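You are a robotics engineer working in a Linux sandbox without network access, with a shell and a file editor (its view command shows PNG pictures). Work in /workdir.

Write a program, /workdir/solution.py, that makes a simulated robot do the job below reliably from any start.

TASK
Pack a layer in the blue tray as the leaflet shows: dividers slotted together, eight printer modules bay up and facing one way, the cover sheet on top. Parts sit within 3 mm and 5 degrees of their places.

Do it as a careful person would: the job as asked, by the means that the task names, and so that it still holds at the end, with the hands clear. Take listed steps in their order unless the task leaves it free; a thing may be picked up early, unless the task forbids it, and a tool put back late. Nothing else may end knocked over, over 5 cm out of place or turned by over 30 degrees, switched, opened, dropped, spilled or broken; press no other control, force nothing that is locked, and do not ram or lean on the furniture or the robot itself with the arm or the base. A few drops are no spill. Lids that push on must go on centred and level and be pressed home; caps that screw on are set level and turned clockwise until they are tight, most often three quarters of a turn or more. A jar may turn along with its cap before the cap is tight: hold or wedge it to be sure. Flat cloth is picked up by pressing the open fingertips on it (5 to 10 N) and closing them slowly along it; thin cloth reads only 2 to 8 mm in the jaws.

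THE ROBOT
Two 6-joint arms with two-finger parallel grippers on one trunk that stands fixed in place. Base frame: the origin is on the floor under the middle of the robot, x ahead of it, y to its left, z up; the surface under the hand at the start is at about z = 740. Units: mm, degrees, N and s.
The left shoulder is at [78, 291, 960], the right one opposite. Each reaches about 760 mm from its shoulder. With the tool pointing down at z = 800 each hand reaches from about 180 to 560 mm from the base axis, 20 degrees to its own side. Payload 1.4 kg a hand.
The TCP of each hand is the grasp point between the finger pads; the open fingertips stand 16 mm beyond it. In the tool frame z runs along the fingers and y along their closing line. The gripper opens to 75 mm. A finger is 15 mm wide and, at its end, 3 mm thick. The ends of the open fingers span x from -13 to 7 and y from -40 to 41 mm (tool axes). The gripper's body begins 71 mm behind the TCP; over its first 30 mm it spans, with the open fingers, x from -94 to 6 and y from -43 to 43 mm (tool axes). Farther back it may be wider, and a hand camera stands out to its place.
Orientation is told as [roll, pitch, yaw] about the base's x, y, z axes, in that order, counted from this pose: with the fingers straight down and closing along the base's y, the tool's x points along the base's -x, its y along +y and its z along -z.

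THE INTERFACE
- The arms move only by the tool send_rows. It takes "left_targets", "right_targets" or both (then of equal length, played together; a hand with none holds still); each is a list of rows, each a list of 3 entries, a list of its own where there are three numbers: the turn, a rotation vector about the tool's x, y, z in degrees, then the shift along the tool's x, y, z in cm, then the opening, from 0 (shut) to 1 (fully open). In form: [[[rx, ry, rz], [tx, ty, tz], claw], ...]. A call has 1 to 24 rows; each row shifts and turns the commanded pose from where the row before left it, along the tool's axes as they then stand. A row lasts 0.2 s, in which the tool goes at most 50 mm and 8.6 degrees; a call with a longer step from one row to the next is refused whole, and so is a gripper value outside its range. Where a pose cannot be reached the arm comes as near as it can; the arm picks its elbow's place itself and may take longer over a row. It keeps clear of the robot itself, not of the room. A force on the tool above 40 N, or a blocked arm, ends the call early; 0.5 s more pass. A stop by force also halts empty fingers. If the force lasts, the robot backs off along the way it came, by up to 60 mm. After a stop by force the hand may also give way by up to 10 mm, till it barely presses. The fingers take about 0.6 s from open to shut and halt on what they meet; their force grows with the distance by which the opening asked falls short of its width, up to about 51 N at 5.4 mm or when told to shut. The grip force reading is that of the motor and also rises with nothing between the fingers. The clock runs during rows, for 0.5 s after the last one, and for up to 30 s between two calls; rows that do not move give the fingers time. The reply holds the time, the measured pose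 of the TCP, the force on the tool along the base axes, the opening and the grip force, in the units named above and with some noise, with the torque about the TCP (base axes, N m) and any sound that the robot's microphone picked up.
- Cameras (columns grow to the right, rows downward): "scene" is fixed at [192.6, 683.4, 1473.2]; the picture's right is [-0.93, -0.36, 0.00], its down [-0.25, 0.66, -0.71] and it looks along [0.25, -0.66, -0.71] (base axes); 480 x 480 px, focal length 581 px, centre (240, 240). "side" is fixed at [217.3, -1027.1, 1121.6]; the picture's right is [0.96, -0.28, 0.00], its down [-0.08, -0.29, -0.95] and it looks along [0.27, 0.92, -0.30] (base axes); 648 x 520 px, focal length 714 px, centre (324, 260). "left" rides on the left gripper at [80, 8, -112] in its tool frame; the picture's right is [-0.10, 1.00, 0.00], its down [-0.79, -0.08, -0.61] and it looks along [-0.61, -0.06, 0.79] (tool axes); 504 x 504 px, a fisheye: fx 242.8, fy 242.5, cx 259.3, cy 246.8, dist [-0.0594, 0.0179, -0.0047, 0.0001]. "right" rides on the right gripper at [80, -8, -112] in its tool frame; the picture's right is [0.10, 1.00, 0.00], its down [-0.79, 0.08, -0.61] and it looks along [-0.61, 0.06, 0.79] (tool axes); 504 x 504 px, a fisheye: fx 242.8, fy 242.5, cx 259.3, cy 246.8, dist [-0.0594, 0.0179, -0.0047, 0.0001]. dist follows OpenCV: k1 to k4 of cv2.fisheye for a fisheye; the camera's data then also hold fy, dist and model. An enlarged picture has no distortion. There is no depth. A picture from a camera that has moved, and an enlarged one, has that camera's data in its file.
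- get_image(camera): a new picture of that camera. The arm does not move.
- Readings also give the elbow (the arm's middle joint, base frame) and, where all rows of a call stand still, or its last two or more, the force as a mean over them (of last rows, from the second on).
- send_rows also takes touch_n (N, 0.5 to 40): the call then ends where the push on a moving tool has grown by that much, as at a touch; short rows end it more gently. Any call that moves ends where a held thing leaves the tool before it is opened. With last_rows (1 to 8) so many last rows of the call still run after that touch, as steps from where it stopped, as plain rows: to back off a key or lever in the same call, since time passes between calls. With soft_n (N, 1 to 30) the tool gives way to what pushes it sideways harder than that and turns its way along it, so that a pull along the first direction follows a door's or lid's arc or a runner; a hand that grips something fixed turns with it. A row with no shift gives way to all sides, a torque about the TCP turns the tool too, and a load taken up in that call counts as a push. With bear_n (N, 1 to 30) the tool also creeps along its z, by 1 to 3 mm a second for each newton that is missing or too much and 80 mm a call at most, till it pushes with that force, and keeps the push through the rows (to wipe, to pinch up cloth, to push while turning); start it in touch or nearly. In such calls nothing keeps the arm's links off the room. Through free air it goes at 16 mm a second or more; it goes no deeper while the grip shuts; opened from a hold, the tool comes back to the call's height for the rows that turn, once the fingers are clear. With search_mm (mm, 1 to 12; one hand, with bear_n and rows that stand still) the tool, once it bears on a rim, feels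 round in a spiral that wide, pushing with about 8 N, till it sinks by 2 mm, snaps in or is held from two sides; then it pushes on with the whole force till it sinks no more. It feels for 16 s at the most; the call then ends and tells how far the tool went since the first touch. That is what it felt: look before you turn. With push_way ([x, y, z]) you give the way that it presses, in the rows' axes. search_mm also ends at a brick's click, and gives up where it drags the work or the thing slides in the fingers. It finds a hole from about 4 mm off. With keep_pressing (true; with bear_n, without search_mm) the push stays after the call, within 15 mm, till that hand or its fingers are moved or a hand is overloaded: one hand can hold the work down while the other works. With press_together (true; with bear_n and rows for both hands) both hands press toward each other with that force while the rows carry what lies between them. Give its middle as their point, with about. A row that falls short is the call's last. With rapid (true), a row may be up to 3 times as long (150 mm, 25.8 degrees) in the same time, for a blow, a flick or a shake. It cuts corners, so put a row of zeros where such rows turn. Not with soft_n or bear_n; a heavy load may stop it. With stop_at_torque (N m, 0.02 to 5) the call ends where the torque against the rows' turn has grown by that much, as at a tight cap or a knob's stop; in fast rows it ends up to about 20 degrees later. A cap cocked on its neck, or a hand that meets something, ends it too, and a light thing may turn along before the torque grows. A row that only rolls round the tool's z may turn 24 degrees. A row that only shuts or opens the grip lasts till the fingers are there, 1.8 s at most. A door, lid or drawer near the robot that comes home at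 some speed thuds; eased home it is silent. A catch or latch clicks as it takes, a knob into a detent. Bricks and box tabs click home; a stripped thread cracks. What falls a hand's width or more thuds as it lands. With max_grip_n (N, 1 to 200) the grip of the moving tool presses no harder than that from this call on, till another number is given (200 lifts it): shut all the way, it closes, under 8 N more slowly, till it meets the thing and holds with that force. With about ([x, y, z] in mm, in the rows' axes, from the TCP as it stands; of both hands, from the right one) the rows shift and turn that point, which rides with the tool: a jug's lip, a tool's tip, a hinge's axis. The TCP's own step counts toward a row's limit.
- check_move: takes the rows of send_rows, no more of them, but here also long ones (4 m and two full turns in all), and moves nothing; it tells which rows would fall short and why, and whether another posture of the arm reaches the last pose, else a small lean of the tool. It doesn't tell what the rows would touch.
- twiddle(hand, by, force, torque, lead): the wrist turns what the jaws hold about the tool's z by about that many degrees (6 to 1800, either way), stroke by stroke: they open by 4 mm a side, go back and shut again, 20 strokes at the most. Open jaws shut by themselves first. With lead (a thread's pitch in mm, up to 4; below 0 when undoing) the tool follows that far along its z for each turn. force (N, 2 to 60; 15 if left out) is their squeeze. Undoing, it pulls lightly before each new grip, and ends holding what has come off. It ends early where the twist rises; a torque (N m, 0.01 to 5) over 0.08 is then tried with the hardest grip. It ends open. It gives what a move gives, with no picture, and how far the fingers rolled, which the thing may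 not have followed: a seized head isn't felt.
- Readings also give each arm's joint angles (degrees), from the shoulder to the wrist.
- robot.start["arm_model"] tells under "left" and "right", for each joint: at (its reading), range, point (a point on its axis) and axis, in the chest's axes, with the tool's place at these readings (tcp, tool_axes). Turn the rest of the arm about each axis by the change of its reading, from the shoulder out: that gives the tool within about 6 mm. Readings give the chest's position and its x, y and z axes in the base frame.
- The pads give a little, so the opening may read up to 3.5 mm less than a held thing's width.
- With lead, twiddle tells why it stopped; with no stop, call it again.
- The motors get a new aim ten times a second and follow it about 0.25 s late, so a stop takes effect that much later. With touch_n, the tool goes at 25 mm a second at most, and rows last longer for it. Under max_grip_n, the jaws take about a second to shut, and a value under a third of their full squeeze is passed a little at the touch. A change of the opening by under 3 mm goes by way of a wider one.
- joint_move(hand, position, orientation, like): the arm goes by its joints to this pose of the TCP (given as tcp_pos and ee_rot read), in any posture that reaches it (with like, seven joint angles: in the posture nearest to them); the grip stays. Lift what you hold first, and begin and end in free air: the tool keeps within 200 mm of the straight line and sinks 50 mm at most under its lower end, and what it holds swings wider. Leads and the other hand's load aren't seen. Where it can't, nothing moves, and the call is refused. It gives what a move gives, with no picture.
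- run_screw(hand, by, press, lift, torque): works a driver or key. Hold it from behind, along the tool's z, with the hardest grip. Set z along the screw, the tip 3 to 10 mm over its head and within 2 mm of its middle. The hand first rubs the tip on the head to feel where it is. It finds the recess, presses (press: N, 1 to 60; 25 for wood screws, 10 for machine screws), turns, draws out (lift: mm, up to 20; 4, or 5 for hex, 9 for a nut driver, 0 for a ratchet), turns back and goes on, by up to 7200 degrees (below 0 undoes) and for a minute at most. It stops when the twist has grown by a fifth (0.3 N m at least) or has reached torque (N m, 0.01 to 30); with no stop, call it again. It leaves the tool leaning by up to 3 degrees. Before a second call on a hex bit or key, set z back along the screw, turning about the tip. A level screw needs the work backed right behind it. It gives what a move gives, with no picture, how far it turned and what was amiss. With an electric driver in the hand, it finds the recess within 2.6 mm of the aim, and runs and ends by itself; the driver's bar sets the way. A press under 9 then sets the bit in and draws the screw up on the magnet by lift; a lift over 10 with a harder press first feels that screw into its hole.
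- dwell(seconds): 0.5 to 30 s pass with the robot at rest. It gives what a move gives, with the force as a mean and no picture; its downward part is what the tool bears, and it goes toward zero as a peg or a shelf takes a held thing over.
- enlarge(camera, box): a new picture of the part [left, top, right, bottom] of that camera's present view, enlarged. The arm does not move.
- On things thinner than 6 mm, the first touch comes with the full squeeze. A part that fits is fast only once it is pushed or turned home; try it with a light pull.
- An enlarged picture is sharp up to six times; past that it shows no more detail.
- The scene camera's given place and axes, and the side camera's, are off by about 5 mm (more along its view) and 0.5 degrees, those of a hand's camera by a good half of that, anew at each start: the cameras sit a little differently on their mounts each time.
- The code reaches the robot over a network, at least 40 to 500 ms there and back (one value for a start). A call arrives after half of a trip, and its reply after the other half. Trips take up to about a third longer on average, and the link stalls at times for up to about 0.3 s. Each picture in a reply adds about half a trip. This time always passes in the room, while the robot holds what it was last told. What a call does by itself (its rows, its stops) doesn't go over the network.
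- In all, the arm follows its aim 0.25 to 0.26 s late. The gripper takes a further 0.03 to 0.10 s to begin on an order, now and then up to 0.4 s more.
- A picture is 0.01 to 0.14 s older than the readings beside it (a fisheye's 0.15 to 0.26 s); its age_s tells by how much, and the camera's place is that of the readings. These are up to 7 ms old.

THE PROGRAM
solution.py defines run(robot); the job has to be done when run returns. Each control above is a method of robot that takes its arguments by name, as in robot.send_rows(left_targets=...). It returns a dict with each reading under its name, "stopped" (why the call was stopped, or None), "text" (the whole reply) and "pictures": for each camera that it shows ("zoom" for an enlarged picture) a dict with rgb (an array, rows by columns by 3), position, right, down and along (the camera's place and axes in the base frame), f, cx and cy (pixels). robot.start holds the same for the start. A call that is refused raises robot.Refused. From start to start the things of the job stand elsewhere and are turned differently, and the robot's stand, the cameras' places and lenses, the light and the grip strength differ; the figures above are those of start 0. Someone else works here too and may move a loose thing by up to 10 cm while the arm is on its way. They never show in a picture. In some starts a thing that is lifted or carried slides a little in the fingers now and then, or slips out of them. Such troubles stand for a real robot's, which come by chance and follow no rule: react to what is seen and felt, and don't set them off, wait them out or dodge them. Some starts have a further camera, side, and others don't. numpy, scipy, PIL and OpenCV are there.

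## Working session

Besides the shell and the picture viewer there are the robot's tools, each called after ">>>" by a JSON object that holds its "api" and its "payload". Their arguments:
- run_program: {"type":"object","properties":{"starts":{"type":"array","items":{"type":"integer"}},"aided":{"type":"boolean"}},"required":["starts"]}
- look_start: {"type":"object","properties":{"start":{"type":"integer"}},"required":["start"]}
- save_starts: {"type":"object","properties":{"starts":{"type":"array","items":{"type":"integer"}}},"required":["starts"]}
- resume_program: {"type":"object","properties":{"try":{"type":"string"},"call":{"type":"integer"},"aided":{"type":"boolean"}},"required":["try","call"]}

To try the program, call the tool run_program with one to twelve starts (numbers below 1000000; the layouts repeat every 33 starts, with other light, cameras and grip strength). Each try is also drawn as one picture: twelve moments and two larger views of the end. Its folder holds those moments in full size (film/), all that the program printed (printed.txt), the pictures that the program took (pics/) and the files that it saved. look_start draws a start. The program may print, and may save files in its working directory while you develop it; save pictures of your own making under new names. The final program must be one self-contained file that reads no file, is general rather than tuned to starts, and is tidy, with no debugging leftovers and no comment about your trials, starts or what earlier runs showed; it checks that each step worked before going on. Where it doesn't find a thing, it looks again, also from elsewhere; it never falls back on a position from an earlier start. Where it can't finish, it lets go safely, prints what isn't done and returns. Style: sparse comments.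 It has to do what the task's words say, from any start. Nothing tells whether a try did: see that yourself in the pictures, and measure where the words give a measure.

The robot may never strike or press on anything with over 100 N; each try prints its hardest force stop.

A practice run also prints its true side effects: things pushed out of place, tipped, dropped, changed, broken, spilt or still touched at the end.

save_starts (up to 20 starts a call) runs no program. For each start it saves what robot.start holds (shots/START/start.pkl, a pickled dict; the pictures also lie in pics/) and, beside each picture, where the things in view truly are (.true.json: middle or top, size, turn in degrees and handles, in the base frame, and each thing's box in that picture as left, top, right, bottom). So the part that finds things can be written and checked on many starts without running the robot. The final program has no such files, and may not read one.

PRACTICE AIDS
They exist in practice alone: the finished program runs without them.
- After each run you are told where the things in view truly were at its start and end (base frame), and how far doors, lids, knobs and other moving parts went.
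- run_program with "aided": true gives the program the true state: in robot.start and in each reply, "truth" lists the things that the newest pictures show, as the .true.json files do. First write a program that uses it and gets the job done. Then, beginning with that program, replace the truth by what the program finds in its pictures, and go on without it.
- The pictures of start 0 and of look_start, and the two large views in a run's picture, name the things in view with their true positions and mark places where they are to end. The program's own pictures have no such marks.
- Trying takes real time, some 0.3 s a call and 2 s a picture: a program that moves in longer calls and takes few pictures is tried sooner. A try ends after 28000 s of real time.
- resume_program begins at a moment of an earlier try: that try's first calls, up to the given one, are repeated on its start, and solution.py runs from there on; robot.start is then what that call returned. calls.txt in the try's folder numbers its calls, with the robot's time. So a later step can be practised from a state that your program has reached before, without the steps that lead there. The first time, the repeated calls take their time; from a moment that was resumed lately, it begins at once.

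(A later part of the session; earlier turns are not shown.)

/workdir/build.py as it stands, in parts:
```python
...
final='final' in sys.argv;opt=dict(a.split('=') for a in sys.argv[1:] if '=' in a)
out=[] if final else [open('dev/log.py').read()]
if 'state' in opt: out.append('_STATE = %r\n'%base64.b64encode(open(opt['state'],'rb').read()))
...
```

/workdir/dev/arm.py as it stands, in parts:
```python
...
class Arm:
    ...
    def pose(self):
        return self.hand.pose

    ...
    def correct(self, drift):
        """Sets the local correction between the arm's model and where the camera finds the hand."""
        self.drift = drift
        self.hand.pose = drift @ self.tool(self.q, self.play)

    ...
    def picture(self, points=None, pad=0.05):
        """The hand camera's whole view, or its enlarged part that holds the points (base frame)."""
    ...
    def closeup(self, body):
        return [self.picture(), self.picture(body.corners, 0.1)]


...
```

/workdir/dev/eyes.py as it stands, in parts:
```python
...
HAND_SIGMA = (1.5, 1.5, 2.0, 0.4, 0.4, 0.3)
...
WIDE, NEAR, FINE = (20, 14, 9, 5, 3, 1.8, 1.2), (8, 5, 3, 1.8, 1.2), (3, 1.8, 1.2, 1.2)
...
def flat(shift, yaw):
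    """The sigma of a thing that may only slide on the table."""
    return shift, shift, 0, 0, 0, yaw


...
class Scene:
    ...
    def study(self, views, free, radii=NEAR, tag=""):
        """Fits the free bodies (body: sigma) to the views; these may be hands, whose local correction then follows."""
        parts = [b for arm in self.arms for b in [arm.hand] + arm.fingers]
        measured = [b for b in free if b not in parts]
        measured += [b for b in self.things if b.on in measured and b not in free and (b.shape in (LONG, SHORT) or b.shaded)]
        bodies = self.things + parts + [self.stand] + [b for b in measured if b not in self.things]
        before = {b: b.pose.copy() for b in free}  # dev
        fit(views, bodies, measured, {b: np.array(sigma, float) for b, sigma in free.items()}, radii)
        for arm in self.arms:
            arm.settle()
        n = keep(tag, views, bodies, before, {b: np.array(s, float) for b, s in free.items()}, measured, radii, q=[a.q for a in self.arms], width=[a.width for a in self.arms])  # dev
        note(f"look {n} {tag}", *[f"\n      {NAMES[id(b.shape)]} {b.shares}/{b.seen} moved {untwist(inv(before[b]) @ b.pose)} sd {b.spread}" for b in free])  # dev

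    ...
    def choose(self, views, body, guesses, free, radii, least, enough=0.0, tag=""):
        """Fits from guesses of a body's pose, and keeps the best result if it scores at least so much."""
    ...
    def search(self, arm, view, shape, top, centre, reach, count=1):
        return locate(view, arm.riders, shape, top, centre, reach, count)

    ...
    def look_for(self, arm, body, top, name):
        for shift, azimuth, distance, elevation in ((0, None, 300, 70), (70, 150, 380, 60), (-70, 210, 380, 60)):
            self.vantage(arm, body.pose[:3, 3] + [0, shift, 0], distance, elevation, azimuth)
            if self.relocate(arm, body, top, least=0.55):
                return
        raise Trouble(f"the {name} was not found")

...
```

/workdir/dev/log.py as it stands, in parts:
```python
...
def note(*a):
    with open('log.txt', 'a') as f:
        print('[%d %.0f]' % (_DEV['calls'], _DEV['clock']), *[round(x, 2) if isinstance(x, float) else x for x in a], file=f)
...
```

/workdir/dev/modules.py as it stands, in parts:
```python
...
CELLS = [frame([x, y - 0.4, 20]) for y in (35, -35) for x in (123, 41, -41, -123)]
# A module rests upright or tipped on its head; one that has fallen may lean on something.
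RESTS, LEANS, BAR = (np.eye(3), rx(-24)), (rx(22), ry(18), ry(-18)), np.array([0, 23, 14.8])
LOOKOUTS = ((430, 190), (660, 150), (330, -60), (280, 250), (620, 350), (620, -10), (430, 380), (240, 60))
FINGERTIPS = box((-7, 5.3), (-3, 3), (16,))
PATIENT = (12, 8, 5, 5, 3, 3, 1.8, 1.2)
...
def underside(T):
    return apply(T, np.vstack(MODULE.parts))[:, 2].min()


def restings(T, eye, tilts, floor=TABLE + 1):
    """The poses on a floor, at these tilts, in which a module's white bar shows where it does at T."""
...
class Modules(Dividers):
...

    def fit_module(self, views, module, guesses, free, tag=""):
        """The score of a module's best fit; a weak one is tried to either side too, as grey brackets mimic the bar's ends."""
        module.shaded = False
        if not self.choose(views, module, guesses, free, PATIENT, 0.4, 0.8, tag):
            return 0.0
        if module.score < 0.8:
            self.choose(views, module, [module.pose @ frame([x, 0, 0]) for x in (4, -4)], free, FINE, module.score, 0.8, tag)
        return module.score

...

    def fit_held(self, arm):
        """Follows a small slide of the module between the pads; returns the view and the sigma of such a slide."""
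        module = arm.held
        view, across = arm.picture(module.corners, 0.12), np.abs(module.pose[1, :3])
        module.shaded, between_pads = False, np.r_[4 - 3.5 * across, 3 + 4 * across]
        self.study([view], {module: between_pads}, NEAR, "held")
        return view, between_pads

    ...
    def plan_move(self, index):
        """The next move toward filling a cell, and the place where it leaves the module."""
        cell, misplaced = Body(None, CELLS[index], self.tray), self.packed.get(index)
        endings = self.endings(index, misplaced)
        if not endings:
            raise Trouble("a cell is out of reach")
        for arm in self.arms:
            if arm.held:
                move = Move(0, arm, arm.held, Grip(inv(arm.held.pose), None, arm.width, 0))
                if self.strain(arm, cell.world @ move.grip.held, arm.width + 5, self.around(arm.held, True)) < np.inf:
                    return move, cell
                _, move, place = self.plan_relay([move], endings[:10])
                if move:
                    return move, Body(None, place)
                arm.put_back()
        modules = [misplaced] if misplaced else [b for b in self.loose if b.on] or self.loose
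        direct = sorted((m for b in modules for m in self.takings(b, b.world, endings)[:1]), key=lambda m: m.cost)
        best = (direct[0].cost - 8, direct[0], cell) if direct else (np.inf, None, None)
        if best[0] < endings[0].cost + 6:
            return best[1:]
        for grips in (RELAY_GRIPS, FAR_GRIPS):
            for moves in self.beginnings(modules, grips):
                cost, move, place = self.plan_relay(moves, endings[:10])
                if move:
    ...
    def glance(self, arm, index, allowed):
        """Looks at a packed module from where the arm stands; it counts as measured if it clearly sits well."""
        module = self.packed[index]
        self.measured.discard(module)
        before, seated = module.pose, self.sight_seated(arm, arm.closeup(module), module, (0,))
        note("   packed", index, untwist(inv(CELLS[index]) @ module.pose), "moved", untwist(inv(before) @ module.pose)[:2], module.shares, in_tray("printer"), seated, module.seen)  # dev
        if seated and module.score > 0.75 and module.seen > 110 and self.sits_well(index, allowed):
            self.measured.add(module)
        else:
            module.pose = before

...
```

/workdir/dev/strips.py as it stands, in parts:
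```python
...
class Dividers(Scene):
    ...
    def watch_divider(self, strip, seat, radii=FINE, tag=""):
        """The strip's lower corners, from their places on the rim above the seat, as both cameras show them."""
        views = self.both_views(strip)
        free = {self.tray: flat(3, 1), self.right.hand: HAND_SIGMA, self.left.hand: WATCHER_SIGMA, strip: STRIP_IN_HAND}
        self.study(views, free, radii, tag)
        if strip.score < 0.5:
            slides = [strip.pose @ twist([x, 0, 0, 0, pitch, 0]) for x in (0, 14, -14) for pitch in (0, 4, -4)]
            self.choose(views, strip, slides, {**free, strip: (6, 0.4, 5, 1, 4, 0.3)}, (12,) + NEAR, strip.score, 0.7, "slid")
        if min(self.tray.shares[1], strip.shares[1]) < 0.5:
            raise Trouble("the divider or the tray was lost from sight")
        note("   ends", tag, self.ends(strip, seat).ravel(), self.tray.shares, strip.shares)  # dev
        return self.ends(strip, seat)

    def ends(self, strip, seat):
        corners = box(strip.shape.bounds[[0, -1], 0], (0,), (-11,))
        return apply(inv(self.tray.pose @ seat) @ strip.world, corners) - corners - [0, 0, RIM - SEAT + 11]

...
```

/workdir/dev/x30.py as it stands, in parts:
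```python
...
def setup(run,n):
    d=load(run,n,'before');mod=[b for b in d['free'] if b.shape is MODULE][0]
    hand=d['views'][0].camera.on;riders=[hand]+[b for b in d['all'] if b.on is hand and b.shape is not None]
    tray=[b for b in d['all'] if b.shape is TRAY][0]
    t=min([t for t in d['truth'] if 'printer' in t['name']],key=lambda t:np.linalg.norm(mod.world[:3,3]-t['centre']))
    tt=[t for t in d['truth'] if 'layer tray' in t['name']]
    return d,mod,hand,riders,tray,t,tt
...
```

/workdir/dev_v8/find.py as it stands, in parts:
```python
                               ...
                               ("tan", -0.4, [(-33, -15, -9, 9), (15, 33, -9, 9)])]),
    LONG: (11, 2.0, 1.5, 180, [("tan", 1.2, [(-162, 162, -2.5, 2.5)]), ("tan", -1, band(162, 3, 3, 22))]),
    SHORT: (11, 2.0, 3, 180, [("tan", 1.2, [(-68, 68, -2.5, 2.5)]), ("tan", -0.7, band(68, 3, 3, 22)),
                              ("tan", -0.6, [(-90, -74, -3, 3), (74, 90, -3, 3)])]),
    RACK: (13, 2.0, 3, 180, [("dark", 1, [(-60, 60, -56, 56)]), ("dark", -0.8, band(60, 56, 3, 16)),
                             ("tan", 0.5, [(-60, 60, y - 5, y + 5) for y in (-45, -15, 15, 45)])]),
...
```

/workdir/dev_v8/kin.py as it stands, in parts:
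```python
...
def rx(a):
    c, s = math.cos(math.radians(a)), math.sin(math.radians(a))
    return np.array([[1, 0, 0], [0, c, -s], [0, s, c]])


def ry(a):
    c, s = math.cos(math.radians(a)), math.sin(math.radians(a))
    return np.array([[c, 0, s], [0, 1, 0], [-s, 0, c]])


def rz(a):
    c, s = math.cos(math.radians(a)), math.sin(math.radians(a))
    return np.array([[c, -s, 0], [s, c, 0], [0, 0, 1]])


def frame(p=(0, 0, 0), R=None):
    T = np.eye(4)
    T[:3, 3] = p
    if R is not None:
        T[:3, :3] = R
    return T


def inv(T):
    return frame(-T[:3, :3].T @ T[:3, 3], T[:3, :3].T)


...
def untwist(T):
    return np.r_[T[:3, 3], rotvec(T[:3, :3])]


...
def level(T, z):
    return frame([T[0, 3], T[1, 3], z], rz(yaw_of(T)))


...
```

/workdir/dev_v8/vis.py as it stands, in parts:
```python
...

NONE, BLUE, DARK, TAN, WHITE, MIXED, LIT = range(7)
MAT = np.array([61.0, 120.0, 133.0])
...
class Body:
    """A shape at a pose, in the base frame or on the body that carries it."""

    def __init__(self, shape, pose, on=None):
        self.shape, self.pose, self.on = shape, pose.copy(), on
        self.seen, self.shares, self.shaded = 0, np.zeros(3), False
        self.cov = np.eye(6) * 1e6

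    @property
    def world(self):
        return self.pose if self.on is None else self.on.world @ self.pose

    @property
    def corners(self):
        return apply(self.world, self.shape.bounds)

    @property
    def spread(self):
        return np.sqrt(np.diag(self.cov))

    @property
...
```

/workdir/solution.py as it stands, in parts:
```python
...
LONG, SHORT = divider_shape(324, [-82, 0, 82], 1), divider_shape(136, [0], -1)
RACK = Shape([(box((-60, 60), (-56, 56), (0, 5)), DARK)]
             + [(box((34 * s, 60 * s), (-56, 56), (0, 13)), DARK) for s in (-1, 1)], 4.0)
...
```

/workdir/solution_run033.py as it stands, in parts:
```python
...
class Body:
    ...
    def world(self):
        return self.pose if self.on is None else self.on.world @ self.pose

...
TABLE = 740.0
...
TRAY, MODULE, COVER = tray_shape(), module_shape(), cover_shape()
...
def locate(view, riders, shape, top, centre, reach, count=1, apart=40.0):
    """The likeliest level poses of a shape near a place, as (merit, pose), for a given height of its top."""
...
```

```bash
cd /workdir; cp -r dev dev_v9; cat dev/ed.py; cat > dev/x31.py <<'E'
import sys;sys.path.insert(0,'/workdir/dev')
from x30 import *
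import re,glob
out={True:[],False:[]}
for run in ['34_312','34_316','34_323','34_327','34_315','34_325']:
    last=None;seen=0
    for l in open('runs/034_start%s/log.txt'%run[3:]):
        m=re.match(r'\[\d+ \d+\] look (\d+) module',l)
        if m: last=int(m.group(1))
        m=re.match(r'\[(\d+) \d+\] candidate \[(.*?)\] (\w+) ([\d.]+) .*vs truth \[(.*?)\]',l)
        if m and last and seen<22:
            sc=float(m.group(4));true=np.linalg.norm([float(x) for x in m.group(5).split()][:2])<30
            if true and sc>0.8 and seen%4: seen+=1;continue
            seen+=1
            try: d,mod,hand,riders,tray,t,tt=setup(run,last)
            except Exception as e: continue
            v=d['views'][-1];xy=np.array([float(x) for x in m.group(2).split()])
            A=max(locate(v,riders,MODULE,TABLE+h,xy,36)[0][0] for h in (28,40))
            out[bool(true)].append((round(A,2),sc));last=None
for k in out: print(k,sorted(out[k]))
E
OMP_NUM_THREADS=1 python dev/x31.py
```

```text
def sub(path,a,b):
    path='/workdir/dev/'+path;s=open(path).read();assert s.count(a)==1,(path,a,s.count(a));open(path,'w').write(s.replace(a,b))
def cut(path,a,z,b):
    """replaces from a up to (not including) z"""
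    path='/workdir/dev/'+path;s=open(path).read();assert s.count(a)==1,(path,a,s.count(a));i=s.index(a);j=s.index(z,i+1) if z else len(s);open(path,'w').write(s[:i]+b+s[j:])
True [(0.0, 0.73), (0.83, 0.87), (0.84, 0.8), (0.89, 0.74), (0.89, 0.88), (0.96, 0.81), (1.07, 0.8), (1.08, 0.71), (1.13, 0.8), (1.13, 0.8), (1.16, 0.95), (1.18, 0.92), (1.19, 0.74), (1.2, 0.85), (1.21, 0.82), (1.23, 0.75), (1.23, 0.79), (1.23, 0.86), (1.24, 0.76), (1.24, 0.76), (1.24, 0.85), (1.25, 0.74), (1.25, 0.75), (1.25, 0.75), (1.25, 0.77), (1.25, 0.87), (1.26, 0.8), (1.26, 0.85), (1.27, 0.85), (1.27, 0.94), (1.28, 0.97), (1.29, 0.74), (1.29, 0.8), (1.3, 0.8), (1.3, 0.95), (1.31, 0.96), (1.32, 0.57), (1.32, 0.93), (1.33, 0.95), (1.34, 0.91), (1.35, 0.62), (1.35, 0.78), (1.35, 0.82)]
False [(0.6, 0.0), (0.61, 0.0), (0.64, 0.0), (0.65, 0.0), (0.65, 0.0), (0.66, 0.0), (0.66, 0.0), (0.67, 0.0), (0.71, 0.0), (0.73, 0.0), (0.74, 0.0), (0.79, 0.0), (0.82, 0.0), (0.82, 0.0), (0.87, 0.0), (0.93, 0.0), (0.98, 0.0), (1.03, 0.0), (1.04, 0.0), (1.2, 0.48), (1.24, 0.0)]
```

```bash
cd /workdir; python - <<'E'
import sys; sys.path.insert(0,'dev'); from ed import *
cut('modules.py','# A module rests upright','LOOKOUTS','''# A module rests upright or tipped on its head; one that has fallen may lean any way on something.
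RESTS, BAR = (np.eye(3), rx(-24)), np.array([0, 23, 14.8])
LEANS = sorted((ry(b) @ rx(a) for a in (0, -24, 24, -48, 48, -70) for b in (0, -18, 18, -36, 36)), key=lambda R: -R[2, 2])
''')
cut('modules.py','    def fit_module(','    def fit_held(','''    def sight_leaning(self, arm, view, module, floors, least):
        """Fits a module that may lean any way, with its lowest point about one of these heights over the table."""
        eye, frame_of = arm.camera.world[:3, 3], inv(module.on.pose) if module.on else np.eye(4)
        merit, T = max((self.search(arm, view, MODULE, TABLE + top, module.world[:2, 3], 36)[0] for top in (28, 40)), key=lambda f: f[0])
        guesses = (frame_of @ pose for floor in floors for pose in restings(T, eye, LEANS, TABLE + floor))
        return merit > 0.9 and self.choose([view], module, guesses, {module: (8, 8, 8, 12, 12, 9)}, PATIENT, least, 0.85, "leaning")

    def sight_loose(self, arm, module, known=False):
        """Fits a module that rests on the table; a known one needs less proof where it was, and more elsewhere."""
        view, eye, start = arm.picture(module.corners, 0.12), arm.camera.world[:3, 3], module.pose
        module.shaded, module.shares, free = False, np.zeros(3), {module: (8, 8, 4, 6, 5, 8)}

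        def guesses():
            yield start
            yield from restings(start, eye, RESTS)
            yield from restings(self.search(arm, view, MODULE, TABLE + 30, start[:2, 3], 30)[0][1], eye, RESTS)
            if not known:
                yield from restings(start @ frame(BAR, rz(180)) @ frame(-BAR), eye, RESTS)
        # A weak fit is tried to either side too, as grey brackets mimic the bar's ends.
        if self.choose([view], module, guesses(), free, PATIENT, 0.4, 0.8, "module") and module.score < 0.8:
            self.choose([view], module, [module.pose @ frame([x, 0, 0]) for x in (4, -4)], free, FINE, module.score, 0.8, "module")
        if module.score < 0.7:
            self.sight_leaning(arm, view, module, (1,), min(max(module.score + 0.12, 0.7), 0.76))
        shift = untwist(inv(start) @ module.pose)
        stayed = np.linalg.norm(shift[:3]) < 22 and np.linalg.norm(shift[3:]) < 12
        if module.score < (0.51 if not known else 0.45 if stayed else 0.72):
            module.pose = start
            return False
        gap = underside(module.pose) - (TABLE + 1)
        note("   lift", -gap)  # dev
        lift = frame([0, 0, -gap if gap < 10 else 0])
        module.pose = lift @ module.pose
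        if known:
            arm.correct(lift @ arm.drift)
        return True

    def sight_seated(self, arm, views, module, shifts):
        """Fits a module that stands in a cell by its white parts, from shifted guesses."""
        guesses = [level(module.pose, 20) @ frame([x, y, 0]) for x, y in shifts]
        free = {module: (3, 3, 0.3, 0.5, 0.5, 4), self.tray: flat(3, 1), arm.hand: HAND_SIGMA}
        module.shaded = abs(module.pose[1, 0]) < 0.25 and any(np.abs(cell - module.pose)[:2, 3].max() < 12 for cell in CELLS)
        return module.shaded and self.choose(views, module, guesses, free, NEAR[1:], 0.66, 0.92, "packed")

    def sight_in_tray(self, arm, module):
        """Fits a module in the tray: as seated, or else as lying askew in a cell or on the dividers."""
        views = arm.closeup(module)
        seated = self.sight_seated(arm, views, module, ((0, 0), (4, 0), (-4, 0), (0, 5), (0, -5)))
        if seated and (module.score > 0.8 or module in self.packed.values()):
            return True
        module.shaded = False
        return self.sight_leaning(arm, views[1], module, (14, 1, 27), 0.78 if seated else 0.66) or seated

''')
sub('modules.py','self.sight_seated(arm, arm.closeup(module), module, (0,))','self.sight_seated(arm, arm.closeup(module), module, [(0, 0)])')
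sub('modules.py','''        endings = self.endings(index, misplaced)
''','''        in_tray = [misplaced] if misplaced else [b for b in self.loose if b.on is self.tray][:1]
        endings = self.endings(index, *in_tray)
''')
sub('modules.py','modules = [misplaced] if misplaced else [b for b in self.loose if b.on] or self.loose','modules = in_tray or self.loose')
E
cat dev/mock.py; sed -n 1,60p dev/kin.py
```

```text
"""Kinematic stand-in for the robot with ray-cast pictures; catches coding errors only."""
import sys,pickle,os;sys.path.insert(0,'/workdir/dev');sys.path.insert(0,'/workdir')
import numpy as np,cv2,importlib
import solution as S
from layouts import layout
COL=np.array([[61,120,133],[110,140,200],[45,45,48],[200,165,120],[230,230,230],[70,70,70]],np.float32)
HOLLOW=S.Shape([(S.box((31*s,34.5*s),(-29,25),(-16,11)),2) for s in(-1,1)]+[(S.box((-31,31),(-29,-27.4),(-5,11)),2),(S.box((-31,31),(11,24.6),(-8,13.7)),2)],5)
class Refused(Exception):pass
class Mock:
    Refused=Refused
    def __init__(s,n):
        s.start=pickle.load(open(f'/workdir/shots/{n}/start.pkl','rb'));L=layout(n);s.B=[]
        s.q={k:S.read_joints(k,s.start) for k in('left','right')};s.w={'left':75.,'right':75.};s.t=0;s.held={}
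        s.T={k:S.fk(k,q) for k,q in s.q.items()}
        for name,sh,dz in(('layer tray',S.TRAY,-11),('long div',S.LONG,0),('short div',S.SHORT,0),('printer module',S.MODULE,0),('cover sheet',S.COVER,.5)):
            for t in L(name): s.B.append([sh,S.frame(np.add(t['centre'],[0,0,dz]),S.rz(t['yaw'])@S.rx(-t['tilt']))])
        t=L('long div')[0];s.B.append([S.RACK,S.facing(S.frame([*t['centre'][:2],740],S.rz(t['yaw'])),[1,0])@S.frame([0,-45,0])])
    def true(s,k):
        q=s.q[k];return S.fk(k,q+np.hstack([np.eye(6),np.diag(S.gravity_torque(k,q)),np.zeros((6,12))])@S.MODEL_MEAN)
    def reply(s):
        r=dict(stopped=None,text='',clock=s.t,pictures={})
        for k,q in s.q.items():
            T=S.fk(k,q);g=-1. if k=='left' else 1.
            r[k+'_tcp_pos']=T[:3,3];r[k+'_ee_rot']=S.Rotation.from_matrix(T[:3,:3]@S.DOWN).as_euler('xyz',degrees=True)
            r[k+'_joint angles']=[g*q[0],q[1],0,q[2],q[3],90-g*q[4],-g*q[5]];r[k+'_width']=s.w[k];r[k+'_force']=[0,0,0];r[k+'_grasp_force']=0
        return r
    def joint_move(s,hand,position,orientation):
        s.T[hand]=S.rpy_frame(position,orientation);return s.reply()
    def send_rows(s,**a):
        for k in('left','right'):
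            for r,t,c in a.get(k+'_targets',[]):
                s.T[k]=s.T[k]@S.frame(np.array(t)*10,S.turn(r));aim=S.ik(k,s.T[k]);s.t+=.2
                if aim is None: print('mock: aim out of reach');continue
                s.q[k]=np.clip(s.q[k],aim-S.FRICTION,aim+S.FRICTION);H=s.true(k)
                if k in s.held:
                    b,G,w=s.held[k];b[1]=H@G
                    if c*75>w: del s.held[k]
                if k not in s.held:
                    w0,s.w[k]=s.w[k],c*75
                    if c*75<w0:
                        ys=np.arange(-w0/2,w0/2,.25);P=S.apply(H,[(x,y,z) for y in ys for x in(-4,4) for z in(11,12.5)])
                        for b in s.B:
                            i=((HOLLOW if b[0] is S.MODULE else b[0]).distance(S.apply(S.inv(b[1]),P))<0).reshape(-1,4).any(1)
                            if i.any() and np.ptp(ys[i])+.25>c*75:
                                s.w[k]=np.ptp(ys[i])+.25;s.held[k]=(b,S.frame([0,-(ys[i].max()+ys[i].min())/2,0])@S.inv(H)@b[1],s.w[k]);break
        s.t+=.6;return s.reply()
    def render(s,k,pic):
        v=S.View(dict(pic,rgb=np.zeros((504,504,3))),None);g=np.stack(np.meshgrid(np.arange(504),np.arange(504)),-1).reshape(-1,2)
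        C=S.inv(s.true(k)@S.MOUNTS[k]);P=[(sh,C@T) for sh,T in s.B]+[(S.FINGERS[i],C@s.true(j)@S.frame([0,i*s.w[j]/2,0])) for i in(-1,1) for j in s.q]
        R=v.rays(g);dep,m=S.cast_all(P,R);z=S.apply(S.inv(C),R*np.minimum(dep,1e4)[:,None])[:,2];col=COL[m]*np.where((m==1)&(z<760.8),.7,1)[:,None];pic['rgb']=cv2.GaussianBlur(col.reshape(504,504,3).astype(np.float32),(0,0),.8).astype(np.uint8);return pic
    def get_image(s,camera):
        r=s.reply();r['pictures'][camera]=s.render(camera,dict(s.start['pictures'][camera]));return r
    def enlarge(s,camera,box):
        p=s.start['pictures'][camera];v=S.View(p,None);d=v.rays(np.array([[box[0],(box[1]+box[3])/2],[box[2],(box[1]+box[3])/2]]));x=d[:,:2]/d[:,2:]
        f=504/(x[1,0]-x[0,0]);r=s.reply();r['pictures']['zoom']=s.render(camera,dict(f=f,cx=-x[0,0]*f,cy=252-x[:,1].mean()*f));return r
if __name__=='__main__':
    d='/workdir/runs/mock_start'+sys.argv[1];os.system(f'rm -rf {d};mkdir -p {d}');os.chdir(d);m=Mock(int(sys.argv[1]))
    def skip(job,i):
        if 5<=i<=8:
            b=[b for b in job.things if b.on is job.rack][0];t=min((t for t in m.B if t[0] is b.shape),key=lambda t:np.linalg.norm(t[1][:3,3]-b.world[:3,3]))
            b.pose,b.on=S.SEATS[i-5],job.tray;t[1]=S.facing(m.B[0][1],[1,0])@b.pose;return True
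        if 9<=i<9+int(sys.argv[2]):
            b=job.loose[0];t=min((t for t in m.B if t[0] is b.shape),key=lambda t:np.linalg.norm(t[1][:3,3]-b.world[:3,3]))
            b.pose,b.on=S.CELLS[i-9],job.tray;t[1]=S.facing(m.B[0][1],[1,0])@b.pose;job.packed[i-9]=b;return True
    S.dev_skip=skip;S.run(m);print('time',m.t)
import collections
import itertools
import math
import time

import numpy as np
import cv2
from scipy.spatial import ConvexHull
from scipy.spatial.transform import Rotation

DOWN = np.diag([-1.0, 1.0, -1.0])


def rx(a):
    c, s = math.cos(math.radians(a)), math.sin(math.radians(a))
    return np.array([[1, 0, 0], [0, c, -s], [0, s, c]])


def ry(a):
    c, s = math.cos(math.radians(a)), math.sin(math.radians(a))
    return np.array([[c, 0, s], [0, 1, 0], [-s, 0, c]])


def rz(a):
    c, s = math.cos(math.radians(a)), math.sin(math.radians(a))
    return np.array([[c, -s, 0], [s, c, 0], [0, 0, 1]])


def frame(p=(0, 0, 0), R=None):
    T = np.eye(4)
    T[:3, 3] = p
    if R is not None:
        T[:3, :3] = R
    return T


def inv(T):
    return frame(-T[:3, :3].T @ T[:3, 3], T[:3, :3].T)


def apply(T, pts):
    return np.asarray(pts, float) @ T[:3, :3].T + T[:3, 3]


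def rotvec(R):
    axis = np.array([R[2, 1] - R[1, 2], R[0, 2] - R[2, 0], R[1, 0] - R[0, 1]]) / 2
    sine, cosine = math.sqrt(axis @ axis), (np.trace(R) - 1) / 2
    if cosine < -0.99:
        return np.degrees(Rotation.from_matrix(R).as_rotvec())
    return axis * math.degrees(math.atan2(sine, cosine) / max(sine, 1e-12))


def turn(v):
    return cv2.Rodrigues(np.radians(np.asarray(v, float)))[0]


def twist(v):
    return frame(v[:3], turn(v[3:]))
```

```bash
cd /workdir; python - <<'E'
import sys; sys.path.insert(0,'dev'); from ed import *
sub('modules.py','''        guesses = (frame_of @ pose for floor in floors for pose in restings(T, eye, LEANS, TABLE + floor))
''','''        guesses = [module.pose] + [frame_of @ pose for floor in floors for pose in restings(T, eye, LEANS, TABLE + floor)]
''')
E
cat dev/x14.py; for s in 298 324 327 317; do echo == $s; W=400 ./lg 34 $s 'STEP checking the modules' 40 | grep -E "packed|MOVE" | cut -c1-125; W=600 ./lg 34 $s 'STEP checking the modules' 40 | grep packed | tail -1 | cut -c90-400; done
```

```text
"""packed measurements per cell, with the truth"""
import sys,re,numpy as np
run=sys.argv[1]
C=[(x,y) for y in(35,-35) for x in(123,41,-41,-123)]
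for s in sys.argv[2:]:
    L=open(f'/workdir/runs/{run}_start{s}/log.txt').read().split('\n');print('==',s)
    out={i:[] for i in range(8)};tray=None;phase=''
    for l in L:
        if 'STEP check' in l: phase='c'
        m=re.match(r'\s+TRAY \[(.*?)\]',l)
        if m: tray=min(map(float,m.group(1).split()[:2]))
        m=re.match(r'\[(\d+) \d+\] MOVE (\d)',l)
        if m and out[int(m.group(2))]: out[int(m.group(2))].append('REDO')
        m=re.match(r'\[(\d+) \d+\]\s+packed (\d) \[(.*?)\] moved \[(.*?)\] \[(.*?)\] (.*)',l)
        if m:
            i=int(m.group(2));v=[float(x) for x in m.group(3).split()];sc=min(map(float,m.group(5).split()[:2]))
            T=[(np.array([float(x) for x in a.split()]),int(b)) for a,b,c in re.findall(r'\[(.*?)\]/(-?\d+)/(\d+)',m.group(6))]
            t=min(T,key=lambda t:np.linalg.norm(t[0][:2]-C[i])) if T else None
            out[i].append('%s%s(%.1f %.1f %.0f|%.2f %.2f|%s)'%(phase,m.group(1),v[0],v[1],v[5],sc,tray,'%d %d %d'%(*(t[0][:2]-C[i]),t[1]) if t else ''))
    for i in out: print(' ',i,*out[i][:5])
== 298
[693 1017] packed 0 [1.42 -0.61 0.08 0.24 -0.06 0.47] moved [0.18 -0.15] [0.97 0.98 0.97] [42. 35. 20.]/0/0 [125. 33. 20.]/0/
[695 1017] packed 1 [1.33 0.57 0.05 0.19 0.08 0.36] moved [0.43 0.1] [0.96 0.96 0.95] [42. 35. 20.]/0/0 [125. 33. 20.]/0/0 [4
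[697 1017] packed 4 [1.48 -1.39 0.04 0.13 -0. 0.35] moved [-0.14 -0.11] [0.97 0.99 0.89] [42. 35. 20.]/0/0 [125. 33. 20.]/0/0
[699 1017] packed 5 [1.33 0.91 0.04 0.1 0.1 0.67] moved [0.48 -0.06] [0.95 0.98 0.88] [42. 35. 20.]/0/0 [125. 33. 20.]/0/0 [4
[704 1030] packed 2 [0.51 -0.11 0. 0.06 0.03 0.15] moved [-0.1 -0.08] [0.93 0.99 0.96] [42. 35. 20.]/0/0 [125. 33. 20.]/0/0 [
[706 1030] packed 3 [0.81 -0.25 0.1 0.15 -0.12 -0.27] moved [0.08 -0.51] [0.96 0.99 0.97] [42. 35. 20.]/0/0 [125. 33. 20.]/0/
[708 1030] packed 6 [0.83 -0.75 -0.01 0. 0.04 -0.24] moved [0.1 0.1] [0.91 0.99 0.81] [42. 35. 20.]/0/0 [125. 33. 20.]/0/0 [4
[710 1030] packed 7 [0.65 -0.41 0.05 0.05 -0.09 -1.04] moved [-0.25 0.25] [0.95 0.99 0.8] [42. 35. 20.]/0/0 [125. 33. 20.]/0/
 [42. 35. 20.]/0/0 [125. 33. 20.]/0/0 [41. -34. 20.]/0/0 [-41. 35. 20.]/0/0 [124. -37. 20.]/0/0 [-122. 35. 20.]/-1/0 [-41. -35. 20.]/-1/0 [-123. -35. 20.]/-1/0 True 188
== 324
[607 1019] packed 0 [-0.19 0.81 0.06 0.2 0.08 -0.39] moved [-0.1 0.11] [0.98 0.99 0.95] [122. -37. 20.]/0/0 [-123. 36. 20.]/-
[609 1019] packed 1 [0.6 -0.07 0.01 0.08 0.08 -0.04] moved [0.01 0.] [0.92 0.99 0.95] [122. -37. 20.]/0/0 [-123. 36. 20.]/-1/
[611 1019] packed 4 [0.31 -0.23 0.03 0.07 -0.02 0.31] moved [0.16 0.07] [0.96 0.99 0.51] [122. -37. 20.]/0/0 [-123. 36. 20.]/
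[613 1019] packed 5 [-1.3 -0.47 0.02 0.06 0.03 -0.53] moved [0.05 0.04] [0.84 0.97 0.73] [122. -37. 20.]/0/0 [-123. 36. 20.]/
[617 1030] packed 2 [-0.49 0.37 0.06 0.18 0.07 0.02] moved [0.31 0.16] [0.87 0.97 0.92] [122. -37. 20.]/0/0 [-123. 36. 20.]/-
[619 1030] packed 3 [0.03 1.03 0.01 0.1 0.1 -0.24] moved [0.52 -0.19] [0.9 0.98 0.93] [122. -37. 20.]/0/0 [-123. 36. 20.]/-1/
[621 1030] packed 6 [1.48 1.02 0.02 0.05 -0. 0.22] moved [0.44 0.09] [0.95 0.99 0.51] [122. -37. 20.]/0/0 [-123. 36. 20.]/-1/
[623 1030] packed 7 [1.55 1.14 0.02 0.06 0.04 -0.01] moved [0.7 0.21] [0.8 0.97 0.7] [122. -37. 20.]/0/0 [-123. 36. 20.]/-1/0
. -37. 20.]/0/0 [-123. 36. 20.]/-1/0 [39. -37. 20.]/-1/0 [123. 34. 20.]/-1/0 [-42. 35. 20.]/0/0 [41. 34. 20.]/-1/0 [-123. -34. 20.]/-1/0 [-40. -34. 20.]/0/0 True 158
== 327
[723 1156] packed 0 [-0.93 0.63 0.17 0.27 -0.22 -0.53] moved [-0.43 -0.1] [0.96 0.99 0.98] [41. 36. 20.]/0/0 [122. 36. 20.]/0
[725 1156] packed 1 [0.24 1.48 0.04 0.1 0.01 -0.24] moved [0.2 0.33] [0.89 0.98 0.97] [41. 36. 20.]/0/0 [122. 36. 20.]/0/0 [4
[727 1156] packed 4 [0.3 0.05 0.04 -0. -0.11 0.16] moved [-0.22 -0.11] [0.96 0.99 0.96] [41. 36. 20.]/0/0 [122. 36. 20.]/0/0 
[729 1156] packed 5 [0.65 -0.06 0. 0.01 0.1 -0.13] moved [0.16 -0.02] [0.89 0.97 0.95] [41. 36. 20.]/0/0 [122. 36. 20.]/0/0 [
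[734 1169] packed 2 [-0.39 0.06 0.05 0.11 0.03 -0.38] moved [0.23 0.11] [0.96 0.99 0.99] [41. 36. 20.]/0/0 [122. 36. 20.]/0/0
[736 1169] packed 3 [0.85 1.1 0.02 0.14 0.12 0.29] moved [-0.15 -0.04] [0.95 0.99 0.99] [41. 36. 20.]/0/0 [122. 36. 20.]/0/0 
[738 1169] packed 6 [-0.3 -0.65 0.02 0.06 0.05 -1.13] moved [-0.05 -0.08] [0.97 0.99 0.98] [41. 36. 20.]/0/0 [122. 36. 20.]/0
[740 1169] packed 7 [0.13 -1.44 -0. 0.02 0.17 0.28] moved [0.11 -0.09] [0.98 0.97 0.96] [41. 36. 20.]/0/0 [122. 36. 20.]/0/0 
41. 36. 20.]/0/0 [122. 36. 20.]/0/0 [42. -34. 20.]/0/0 [-123. 34. 20.]/1/0 [124. -34. 20.]/1/0 [-42. 33. 20.]/0/0 [-41. -37. 20.]/-1/0 [-123. -38. 20.]/1/0 True 239
== 317
[551 864] packed 0 [-0.63 1.36 0.05 0.07 -0.12 -0.12] moved [-0.35 0.02] [0.96 0.98 0.97] [40. -34. 20.]/0/0 [122. 36. 20.]/0
[553 864] packed 1 [-1.79 -0.81 0.03 0.03 0.16 -0.31] moved [-0.14 -0.1] [0.96 0.99 0.98] [40. -34. 20.]/0/0 [122. 36. 20.]/0
[555 864] packed 4 [0.34 -0.37 -0.05 0.03 0.11 0.03] moved [-0.51 0.08] [0.9 0.99 0.91] [40. -34. 20.]/0/0 [122. 36. 20.]/0/0
[557 864] packed 5 [-0.86 0.77 0. -0.01 0.11 0.14] moved [0.02 -0.26] [0.95 0.99 0.93] [40. -34. 20.]/0/0 [122. 36. 20.]/0/0 
[562 877] packed 2 [-0.05 -0.03 0.05 0.11 0.01 -0.93] moved [0.29 -0.1] [0.97 0.99 0.97] [40. -34. 20.]/0/0 [122. 36. 20.]/0/
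[564 877] packed 3 [0.64 0.04 0.01 0.06 0.1 0.18] moved [-0.42 -0.57] [0.92 0.96 0.95] [40. -34. 20.]/0/0 [122. 36. 20.]/0/0 
[566 877] packed 6 [1.17 -0.46 0.03 -0.02 -0.01 0.02] moved [0.24 0.22] [0.96 0.99 0.87] [40. -34. 20.]/0/0 [122. 36. 20.]/0/
[568 877] packed 7 [-0.6 -0.52 -0.02 -0.03 0.09 0.81] moved [0.16 0.05] [0.82 0.95 0.86] [40. -34. 20.]/0/0 [122. 36. 20.]/0/
[40. -34. 20.]/0/0 [122. 36. 20.]/0/0 [-122. 35. 20.]/0/0 [39. 34. 20.]/0/0 [-40. -36. 20.]/0/1 [124. -36. 20.]/0/0 [-124. -36. 20.]/1/0 [-41. 34. 20.]/-1/0 True 216
```

```bash
cd /workdir; sed -n 60,201p dev/kin.py; cat dev/lint.py; grep -n 'tag\|, "[a-z]*")' dev/{eyes,strips,modules,job}.py | grep -v "# dev" | cut -c1-200
```

```text
def untwist(T):
    return np.r_[T[:3, 3], rotvec(T[:3, :3])]


def adjoint(T):
    """Turns a twist (mm, degrees) in the frame T into one in T's parent."""
    R = T[:3, :3]
    return np.block([[R, np.radians(np.cross(T[:3, 3], R.T)).T], [np.zeros((3, 3)), R]])


def between(A, B, s):
    return frame(A[:3, 3] + s * (B[:3, 3] - A[:3, 3]), A[:3, :3] @ turn(s * rotvec(A[:3, :3].T @ B[:3, :3])))


def lifted(T, dz):
    return frame([0, 0, dz]) @ T


def level(T, z):
    return frame([T[0, 3], T[1, 3], z], rz(yaw_of(T)))


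def pointing(p, yaw=0.0, tilt=0.0, lean=0.0):
    """A tool frame: turned by yaw, tilted about the closing line (away from the camera), leant across it."""
    return frame(p, rz(yaw) @ ry(-tilt) @ rx(lean) @ DOWN)


def box(x, y, z):
    return np.array([(a, b, c) for a in x for b in y for c in z], float)


def ramp(x, low, high):
    return np.clip((x - low) / (high - low), 0, 1)


def wrap(a):
    return (a + 180.0) % 360.0 - 180.0


def yaw_of(T):
    return math.degrees(math.atan2(T[1, 0], T[0, 0]))


def rpy_frame(p, rpy):
    return frame(p, rz(rpy[2]) @ ry(rpy[1]) @ rx(rpy[0]) @ DOWN)


UPPER, FORE, FORE_ANGLE, WRIST = 264.0, math.hypot(245, 60), math.degrees(math.atan2(60, 245)), 74.0
TCP_FROM_WRIST = np.array([44.0, 0.0, 166.3])
Q_LOW = np.array([-110.0, -25, 14, -88, -88, -118])
Q_HIGH = np.array([110.0, 118, 175, 88, 88, 118])


def root(side):
    return np.array([60.0, 300.0 if side == "left" else -300.0, 960.0])


def chain(side, q):
    """Shoulder, elbow, wrist joint, wrist centre and tool frame for joint angles q."""
    R1 = rz(q[0])
    shoulder = root(side) + R1 @ [20.0, 0, 0]
    elbow = shoulder + R1 @ ry(q[1]) @ [0, 0, UPPER]
    joint4 = elbow + R1 @ ry(q[1] + q[2] - 90) @ [245.0, 0, 60.0]
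    R4 = R1 @ ry(q[1] + q[2] + q[3] - 180)
    wrist = joint4 + R4 @ [0, 0, -WRIST]
    R = R4 @ rx(q[4]) @ rz(q[5]) @ DOWN
    return shoulder, elbow, joint4, wrist, frame(wrist + R @ TCP_FROM_WRIST, R)


def fk(side, q):
    return chain(side, q)[4]


def ik(side, T):
    """Joint angles for a tool frame, or None beyond the arm's length; limits are not applied."""
    w = T[:3, 3] - T[:3, :3] @ TCP_FROM_WRIST - root(side)
    q1 = math.degrees(math.atan2(w[1], w[0]))
    M = rz(-q1) @ T[:3, :3] @ DOWN
    pitch = math.atan2(M[0, 2], M[2, 2])
    q5 = -math.degrees(math.asin(max(-1.0, min(1.0, M[1, 2]))))
    q6 = math.degrees(math.atan2(M[1, 0], M[1, 1]))
    r = math.hypot(w[0], w[1]) - 20.0 + WRIST * math.sin(pitch)
    h = w[2] + WRIST * math.cos(pitch)
    c = (r * r + h * h - UPPER ** 2 - FORE ** 2) / (2 * UPPER * FORE)
    if abs(c) > 1:
        return None
    bend = math.acos(c)
    q2 = math.degrees(math.atan2(r, h) - math.atan2(FORE * math.sin(bend), UPPER + FORE * c))
    q3 = math.degrees(bend) + FORE_ANGLE
    return np.array([q1, q2, q3, wrap(math.degrees(pitch) + 180 - q2 - q3), q5, q6])


def margin(q):
    return -1.0 if q is None else float(min((q - Q_LOW).min(), (Q_HIGH - q).min()))


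HAND_BALLS = np.array([(-8, 0, 21, 44), (-21, 0, -24, 71), (-28, 0, -53, 83), (-79, 0, -76, 78), (-44, 0, -170, 77),
                       (84, 0, -129, 36)], float)


def stand_gap(side, T):
    """How far a hand stays outside the zone round the robot's stand in which it would be held back."""
    x, y, z = apply(T, HAND_BALLS[:, :3]).T
    plate = np.array([x - 141, np.abs(y) - 405, z - 851, 777 - z])
    column = np.array([np.hypot(x - root(side)[0], y - root(side)[1]) - 35, z - 980])
    mast = np.array([np.hypot(x, y) - 70])
    gaps = [np.linalg.norm(np.maximum(d, 0), axis=0) + np.minimum(d.max(0), 0) for d in (plate, column, mast)]
    return float((np.min(gaps, 0) - HAND_BALLS[:, 3]).min())


def skeleton(side, q):
    shoulder, elbow, joint4, wrist, T = chain(side, q)
    links = [np.linspace(a, b, 5)[1:] for a, b in ((shoulder, elbow), (elbow, joint4))]
    return np.vstack(links + [apply(T, HAND_BALLS[:, :3])])


def apart(a, b):
    return float(np.linalg.norm(a[:, None] - b, axis=2).min())


def jacobian(side, q):
    """Tool shift (mm) and turn (degrees), base axes, per degree of each joint."""
    shoulder, elbow, joint4, wrist, T = chain(side, q)
    R1 = rz(q[0])
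    R4 = R1 @ ry(q[1] + q[2] + q[3] - 180)
    axes = np.array([[0, 0, 1.0], R1[:, 1], R1[:, 1], R1[:, 1], R4[:, 0], -T[:3, 2]])
    points = np.array([root(side), shoulder, elbow, joint4, wrist, wrist])
    return np.vstack([np.radians(np.cross(axes, T[:3, 3] - points)).T, axes.T])


def read_joints(side, reply):
    """Joint angles, refined with the finer TCP reading."""
    a = reply[side + "_joint angles"]
    s = -1.0 if side == "left" else 1.0
    q = np.array([s * a[0], a[1], a[3], a[4], -s * (a[5] - 90), -s * a[6]])
    T = fk(side, q)
    M = rpy_frame(reply[side + "_tcp_pos"], reply[side + "_ee_rot"])
    w = np.array([0.4] * 3 + [1.0] * 3)
    A = np.vstack([jacobian(side, q) * w[:, None], np.eye(6)])
    b = np.r_[np.r_[M[:3, 3] - T[:3, 3], rotvec(M[:3, :3] @ T[:3, :3].T)] * w, np.zeros(6)]
    return q + np.linalg.lstsq(A, b, rcond=None)[0]
"""undefined globals, unknown attributes, unused names"""
import ast,builtins,sys,re,collections
src=open(sys.argv[1] if len(sys.argv)>1 else 'solution.py').read();t=ast.parse(src)
import symtable
top=symtable.symtable(src,'s','exec');defined={s.get_name() for s in top.get_symbols() if s.is_assigned() or s.is_imported() or s.is_namespace()}|set(dir(builtins))
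def walk(st):
    for s in st.get_symbols():
        if s.is_global() and s.is_referenced() and s.get_name() not in defined: print('undefined',st.get_name(),s.get_name())
        if st.get_type()=='function' or str(st.get_type()).endswith('FUNCTION'):
            if s.is_local() and not s.is_referenced() and s.get_name() not in('_','self','.0') and not any(s.get_name() in [x.get_name() for x in c.get_symbols()] for c in st.get_children()): print('unused local',st.get_name(),s.get_name())
    for c in st.get_children(): walk(c)
walk(top)
words=collections.Counter(re.findall(r'[A-Za-z_]\w*',src))
for n in ast.walk(t):
    if isinstance(n,(ast.FunctionDef,ast.ClassDef)) and words[n.name]<2: print('unused def',n.name)
for s in top.get_symbols():
    if words[s.get_name()]<2: print('unused global',s.get_name())
stored={n.attr for n in ast.walk(t) if isinstance(n,ast.Attribute) and isinstance(n.ctx,ast.Store)}|{n.name for n in ast.walk(t) if isinstance(n,ast.FunctionDef)}
loaded={n.attr for n in ast.walk(t) if isinstance(n,ast.Attribute) and isinstance(n.ctx,ast.Load)}
print('self attrs not stored',{n.attr for n in ast.walk(t) if isinstance(n,ast.Attribute) and isinstance(n.value,ast.Name) and n.value.id in('self','arm','job','module','body') and n.attr not in stored})
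print('stored never loaded',{n.attr for n in ast.walk(t) if isinstance(n,ast.Attribute) and isinstance(n.ctx,ast.Store)}-loaded)
dev/eyes.py:44:    def study(self, views, free, radii=NEAR, tag=""):
dev/eyes.py:66:    def choose(self, views, body, guesses, free, radii, least, enough=0.0, tag=""):
dev/eyes.py:72:            self.study(views, free, radii, tag)
dev/eyes.py:94:        return self.choose([view], body, guesses(), {body: flat(10, 3), arm.hand: sigma}, WIDE, least, 0.72, "find")
dev/eyes.py:98:            self.vantage(arm, body.pose[:3, 3] + [0, shift, 0], distance, elevation, azimuth)
dev/eyes.py:103:    def vantage(self, arm, target, distance, elevation, azimuth=None, beside=None):
dev/eyes.py:173:        self.study([view], {tray: (20, 20, 15, 4, 4, 5)}, WIDE, "tray")
dev/strips.py:20:        self.look_for(self.right, self.rack, TABLE + 13, "rack")
dev/strips.py:92:                self.look_for(arm, rack, TABLE + 13, "rack")
dev/strips.py:97:                self.look_for(arm, rack, TABLE + 13, "rack")
dev/strips.py:104:        self.study([arm.picture()], {rack: flat(2, 0.7), strip: flat(0.7, 0.3), arm.hand: HAND_SIGMA}, FINE, "strip")
dev/strips.py:127:    def watch_divider(self, strip, seat, radii=FINE, tag=""):
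dev/strips.py:131:        self.study(views, free, radii, tag)
dev/strips.py:134:            self.choose(views, strip, slides, {**free, strip: (6, 0.4, 5, 1, 4, 0.3)}, (12,) + NEAR, strip.score, 0.7, "slid")
dev/strips.py:159:            ends = self.watch_divider(strip, seat, NEAR, "dip")[:end + 1]
dev/strips.py:180:            self.watch_divider(strip, seat, tag="steer")
dev/strips.py:198:            if self.watch_divider(strip, seat, tag="align")[0, 2] > -2:
dev/strips.py:205:            self.vantage(self.left, place[:3, 3], 380, elevation, azimuth, beside)
dev/strips.py:210:        self.look_for(self.left, self.tray, TABLE + 22, "tray")
dev/strips.py:220:                self.look_for(arm, self.tray, TABLE + 22, "tray")
dev/strips.py:227:            self.watch_divider(strip, seat, NEAR, "over")
dev/strips.py:234:                ends = self.watch_divider(strip, seat, NEAR, "down") + [0, 0, RIM - SEAT + 11]
dev/modules.py:96:        return merit > 0.9 and self.choose([view], module, guesses, {module: (8, 8, 8, 12, 12, 9)}, PATIENT, least, 0.85, "leaning")
dev/modules.py:110:        if self.choose([view], module, guesses(), free, PATIENT, 0.4, 0.8, "module") and module.score < 0.8:
dev/modules.py:111:            self.choose([view], module, [module.pose @ frame([x, 0, 0]) for x in (4, -4)], free, FINE, module.score, 0.8, "module")
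dev/modules.py:132:        return module.shaded and self.choose(views, module, guesses, free, NEAR[1:], 0.66, 0.92, "packed")
dev/modules.py:148:        self.study([view], {module: between_pads}, NEAR, "held")
dev/modules.py:170:                self.choose([view], module, guesses, {module: sigma}, radii, max(module.score + 0.12, least), 0.8, "slid")
dev/modules.py:180:            self.vantage(arm, np.array([x, y, TABLE]), 360, 58)
dev/modules.py:322:        self.look_for(arm, self.tray, TABLE + 22, "tray")
dev/modules.py:376:        self.study(views, {module: (1, 1, 1, 2, 2, 2), self.tray: flat(3, 1), arm.hand: HAND_SIGMA}, NEAR[1:], "watch")
dev/job.py:26:        self.look_for(self.right, self.cover, COVER_TOP, "cover")
dev/job.py:33:        self.vantage(arm, np.r_[cover.pose[:2, 3], TABLE + 20], 300, 70)
dev/job.py:36:        if not self.choose([view], cover, guesses, {cover: (10, 10, 10, 5, 5, 3)}, WIDE, 0.5, 0.85, "fallen"):
dev/job.py:69:                self.look_for(arm, cover, cover.pose[2, 3] + 1.5, "cover")
dev/job.py:75:        self.study([arm.picture()], {cover: flat(2, 0.7), arm.hand: HAND_SIGMA}, NEAR, "holes")
dev/job.py:86:        if not self.choose([arm.picture()], cover, [cover.pose], {cover: (3, 3, 2, 3, 3, 3)}, NEAR, 0.55, tag="held"):
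dev/job.py:94:        self.study(self.both_views(self.cover), {tray: flat(0.2, 0.06), self.right.hand: hand, self.cover: sigma}, radii, "cover")
```

```bash
cd /workdir; python - <<'E'
import re,sys; sys.path.insert(0,'dev'); from ed import *
for f in ('eyes','strips','modules','job'):
    p=f'dev/{f}.py';L=open(p).read().split('\n')
    for i,l in enumerate(L):
        if l.endswith('# dev') or 'look_for(' in l: continue
        if re.search(r'study\(|choose\(|watch_divider\(',l):
            l=re.sub(r', tag=""\)',')',l); l=re.sub(r', tag\)',')',l); l=re.sub(r', (tag=)?"[a-z]+"\)',')',l); L[i]=l
    open(p,'w').write('\n'.join(L))
sub('eyes.py','        before = {b: b.pose.copy() for b in free}  # dev\n','        before, tag = {b: b.pose.copy() for b in free}, dev_tag()  # dev\n')
sub('strips.py','note("   ends", tag, ','note("   ends", dev_tag(), ')
open('dev/log.py','a').write('''
def dev_tag():
    import sys
    f = sys._getframe(1)
    while f.f_code.co_name in ('study', 'choose', 'watch_divider'): f = f.f_back
    return f.f_code.co_name
''')
sub('vis.py','NONE, BLUE, DARK, TAN, WHITE, MIXED, LIT = range(7)','BLUE, DARK, TAN, WHITE, MIXED, LIT = range(1, 7)')
sub('vis.py','''    @property
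    def spread(self):
        return np.sqrt(np.diag(self.cov))

''','')
sub('eyes.py','{b.spread}','{np.sqrt(np.diag(b.cov))}')
cut('find.py','    LONG: (11','    RACK: (13','')
E
grep -n "spread\b" dev/{eyes,strips,modules,job,arm}.py | cut -c1-120; python build.py final; python dev/lint.py; wc solution.py; awk 'length>140' solution.py | cut -c1-200; grep -n "#" solution.py; head -5 solution.py
```

```text
dev/arm.py:353:    """Fits the arm models and the tray's place to sightings (arm, joints, play, tray in the tool frame, 
dev/arm.py:360:        for arm, q, play, seen, spread in sightings:
dev/arm.py:368:            W = np.linalg.inv(spread + to_tray @ np.diag([0.4] * 3 + [0.03] * 3) @ to_tray.T)
unused local box y
unused local box z
unused local skeleton wrist
unused local match_edges kind
unused local pixel_jacobian normal
unused local fit start
unused local fit to_camera
unused local prism axis
unused local prism span
unused local circle a
unused local circle b
unused local circle r
unused local tray_shape s
unused local finger_shape sign
unused local finger_shape rings
unused local arc arch
unused local picture middle
unused local picture half
unused local overhead part
unused local calibrate_arms misses
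unused local plan_divider seat
unused local plan_divider pull
unused local pick_divider attempt
unused local dip wag
unused local dip rate
unused local seat_divider attempt
unused local seat_divider y
unused local hand_points opening
unused local sight_leaning eye
unused local sight_leaning frame_of
unused local sight_leaning T
unused local survey lost
unused local obstacles ignored
unused local around in_tray
unused local endings obstacles
unused local endings cell
unused local takings pose
unused local takings obstacles
unused local takings gap
unused local beginnings grips
unused local forget module
unused local hover attempt
unused local pick_module stood
unused local put_module attempt
unused local fill_cell attempt
unused local cover_seat held
unused local pick_cover attempt
unused global Exception
unused global list
self attrs not stored {'reach', 'middle', 'cell'}
stored never loaded set()
  2086  13642 105418 solution.py
556:# Per joint, in degrees: its dead band, its least sure step, and the scatter of a step.
560:# Arm model: joint offsets, sag per N m, backlash, and a twist of the tool.
948:# How things look from above: height of the origin under the top, grid cell, step and period of yaw,
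949:# and (colour, weight, rectangles) terms.
1425:# A module rests upright or tipped on its head; one that has fallen may lean any way on something.
1436:# A module's side plates, head and lip: the way each faces, how low it is pinched for a cell, how far off its middle at most.
1530:        # A weak fit is tried to either side too, as grey brackets mimic the bar's ends.
import collections
import itertools
import math
import time
```

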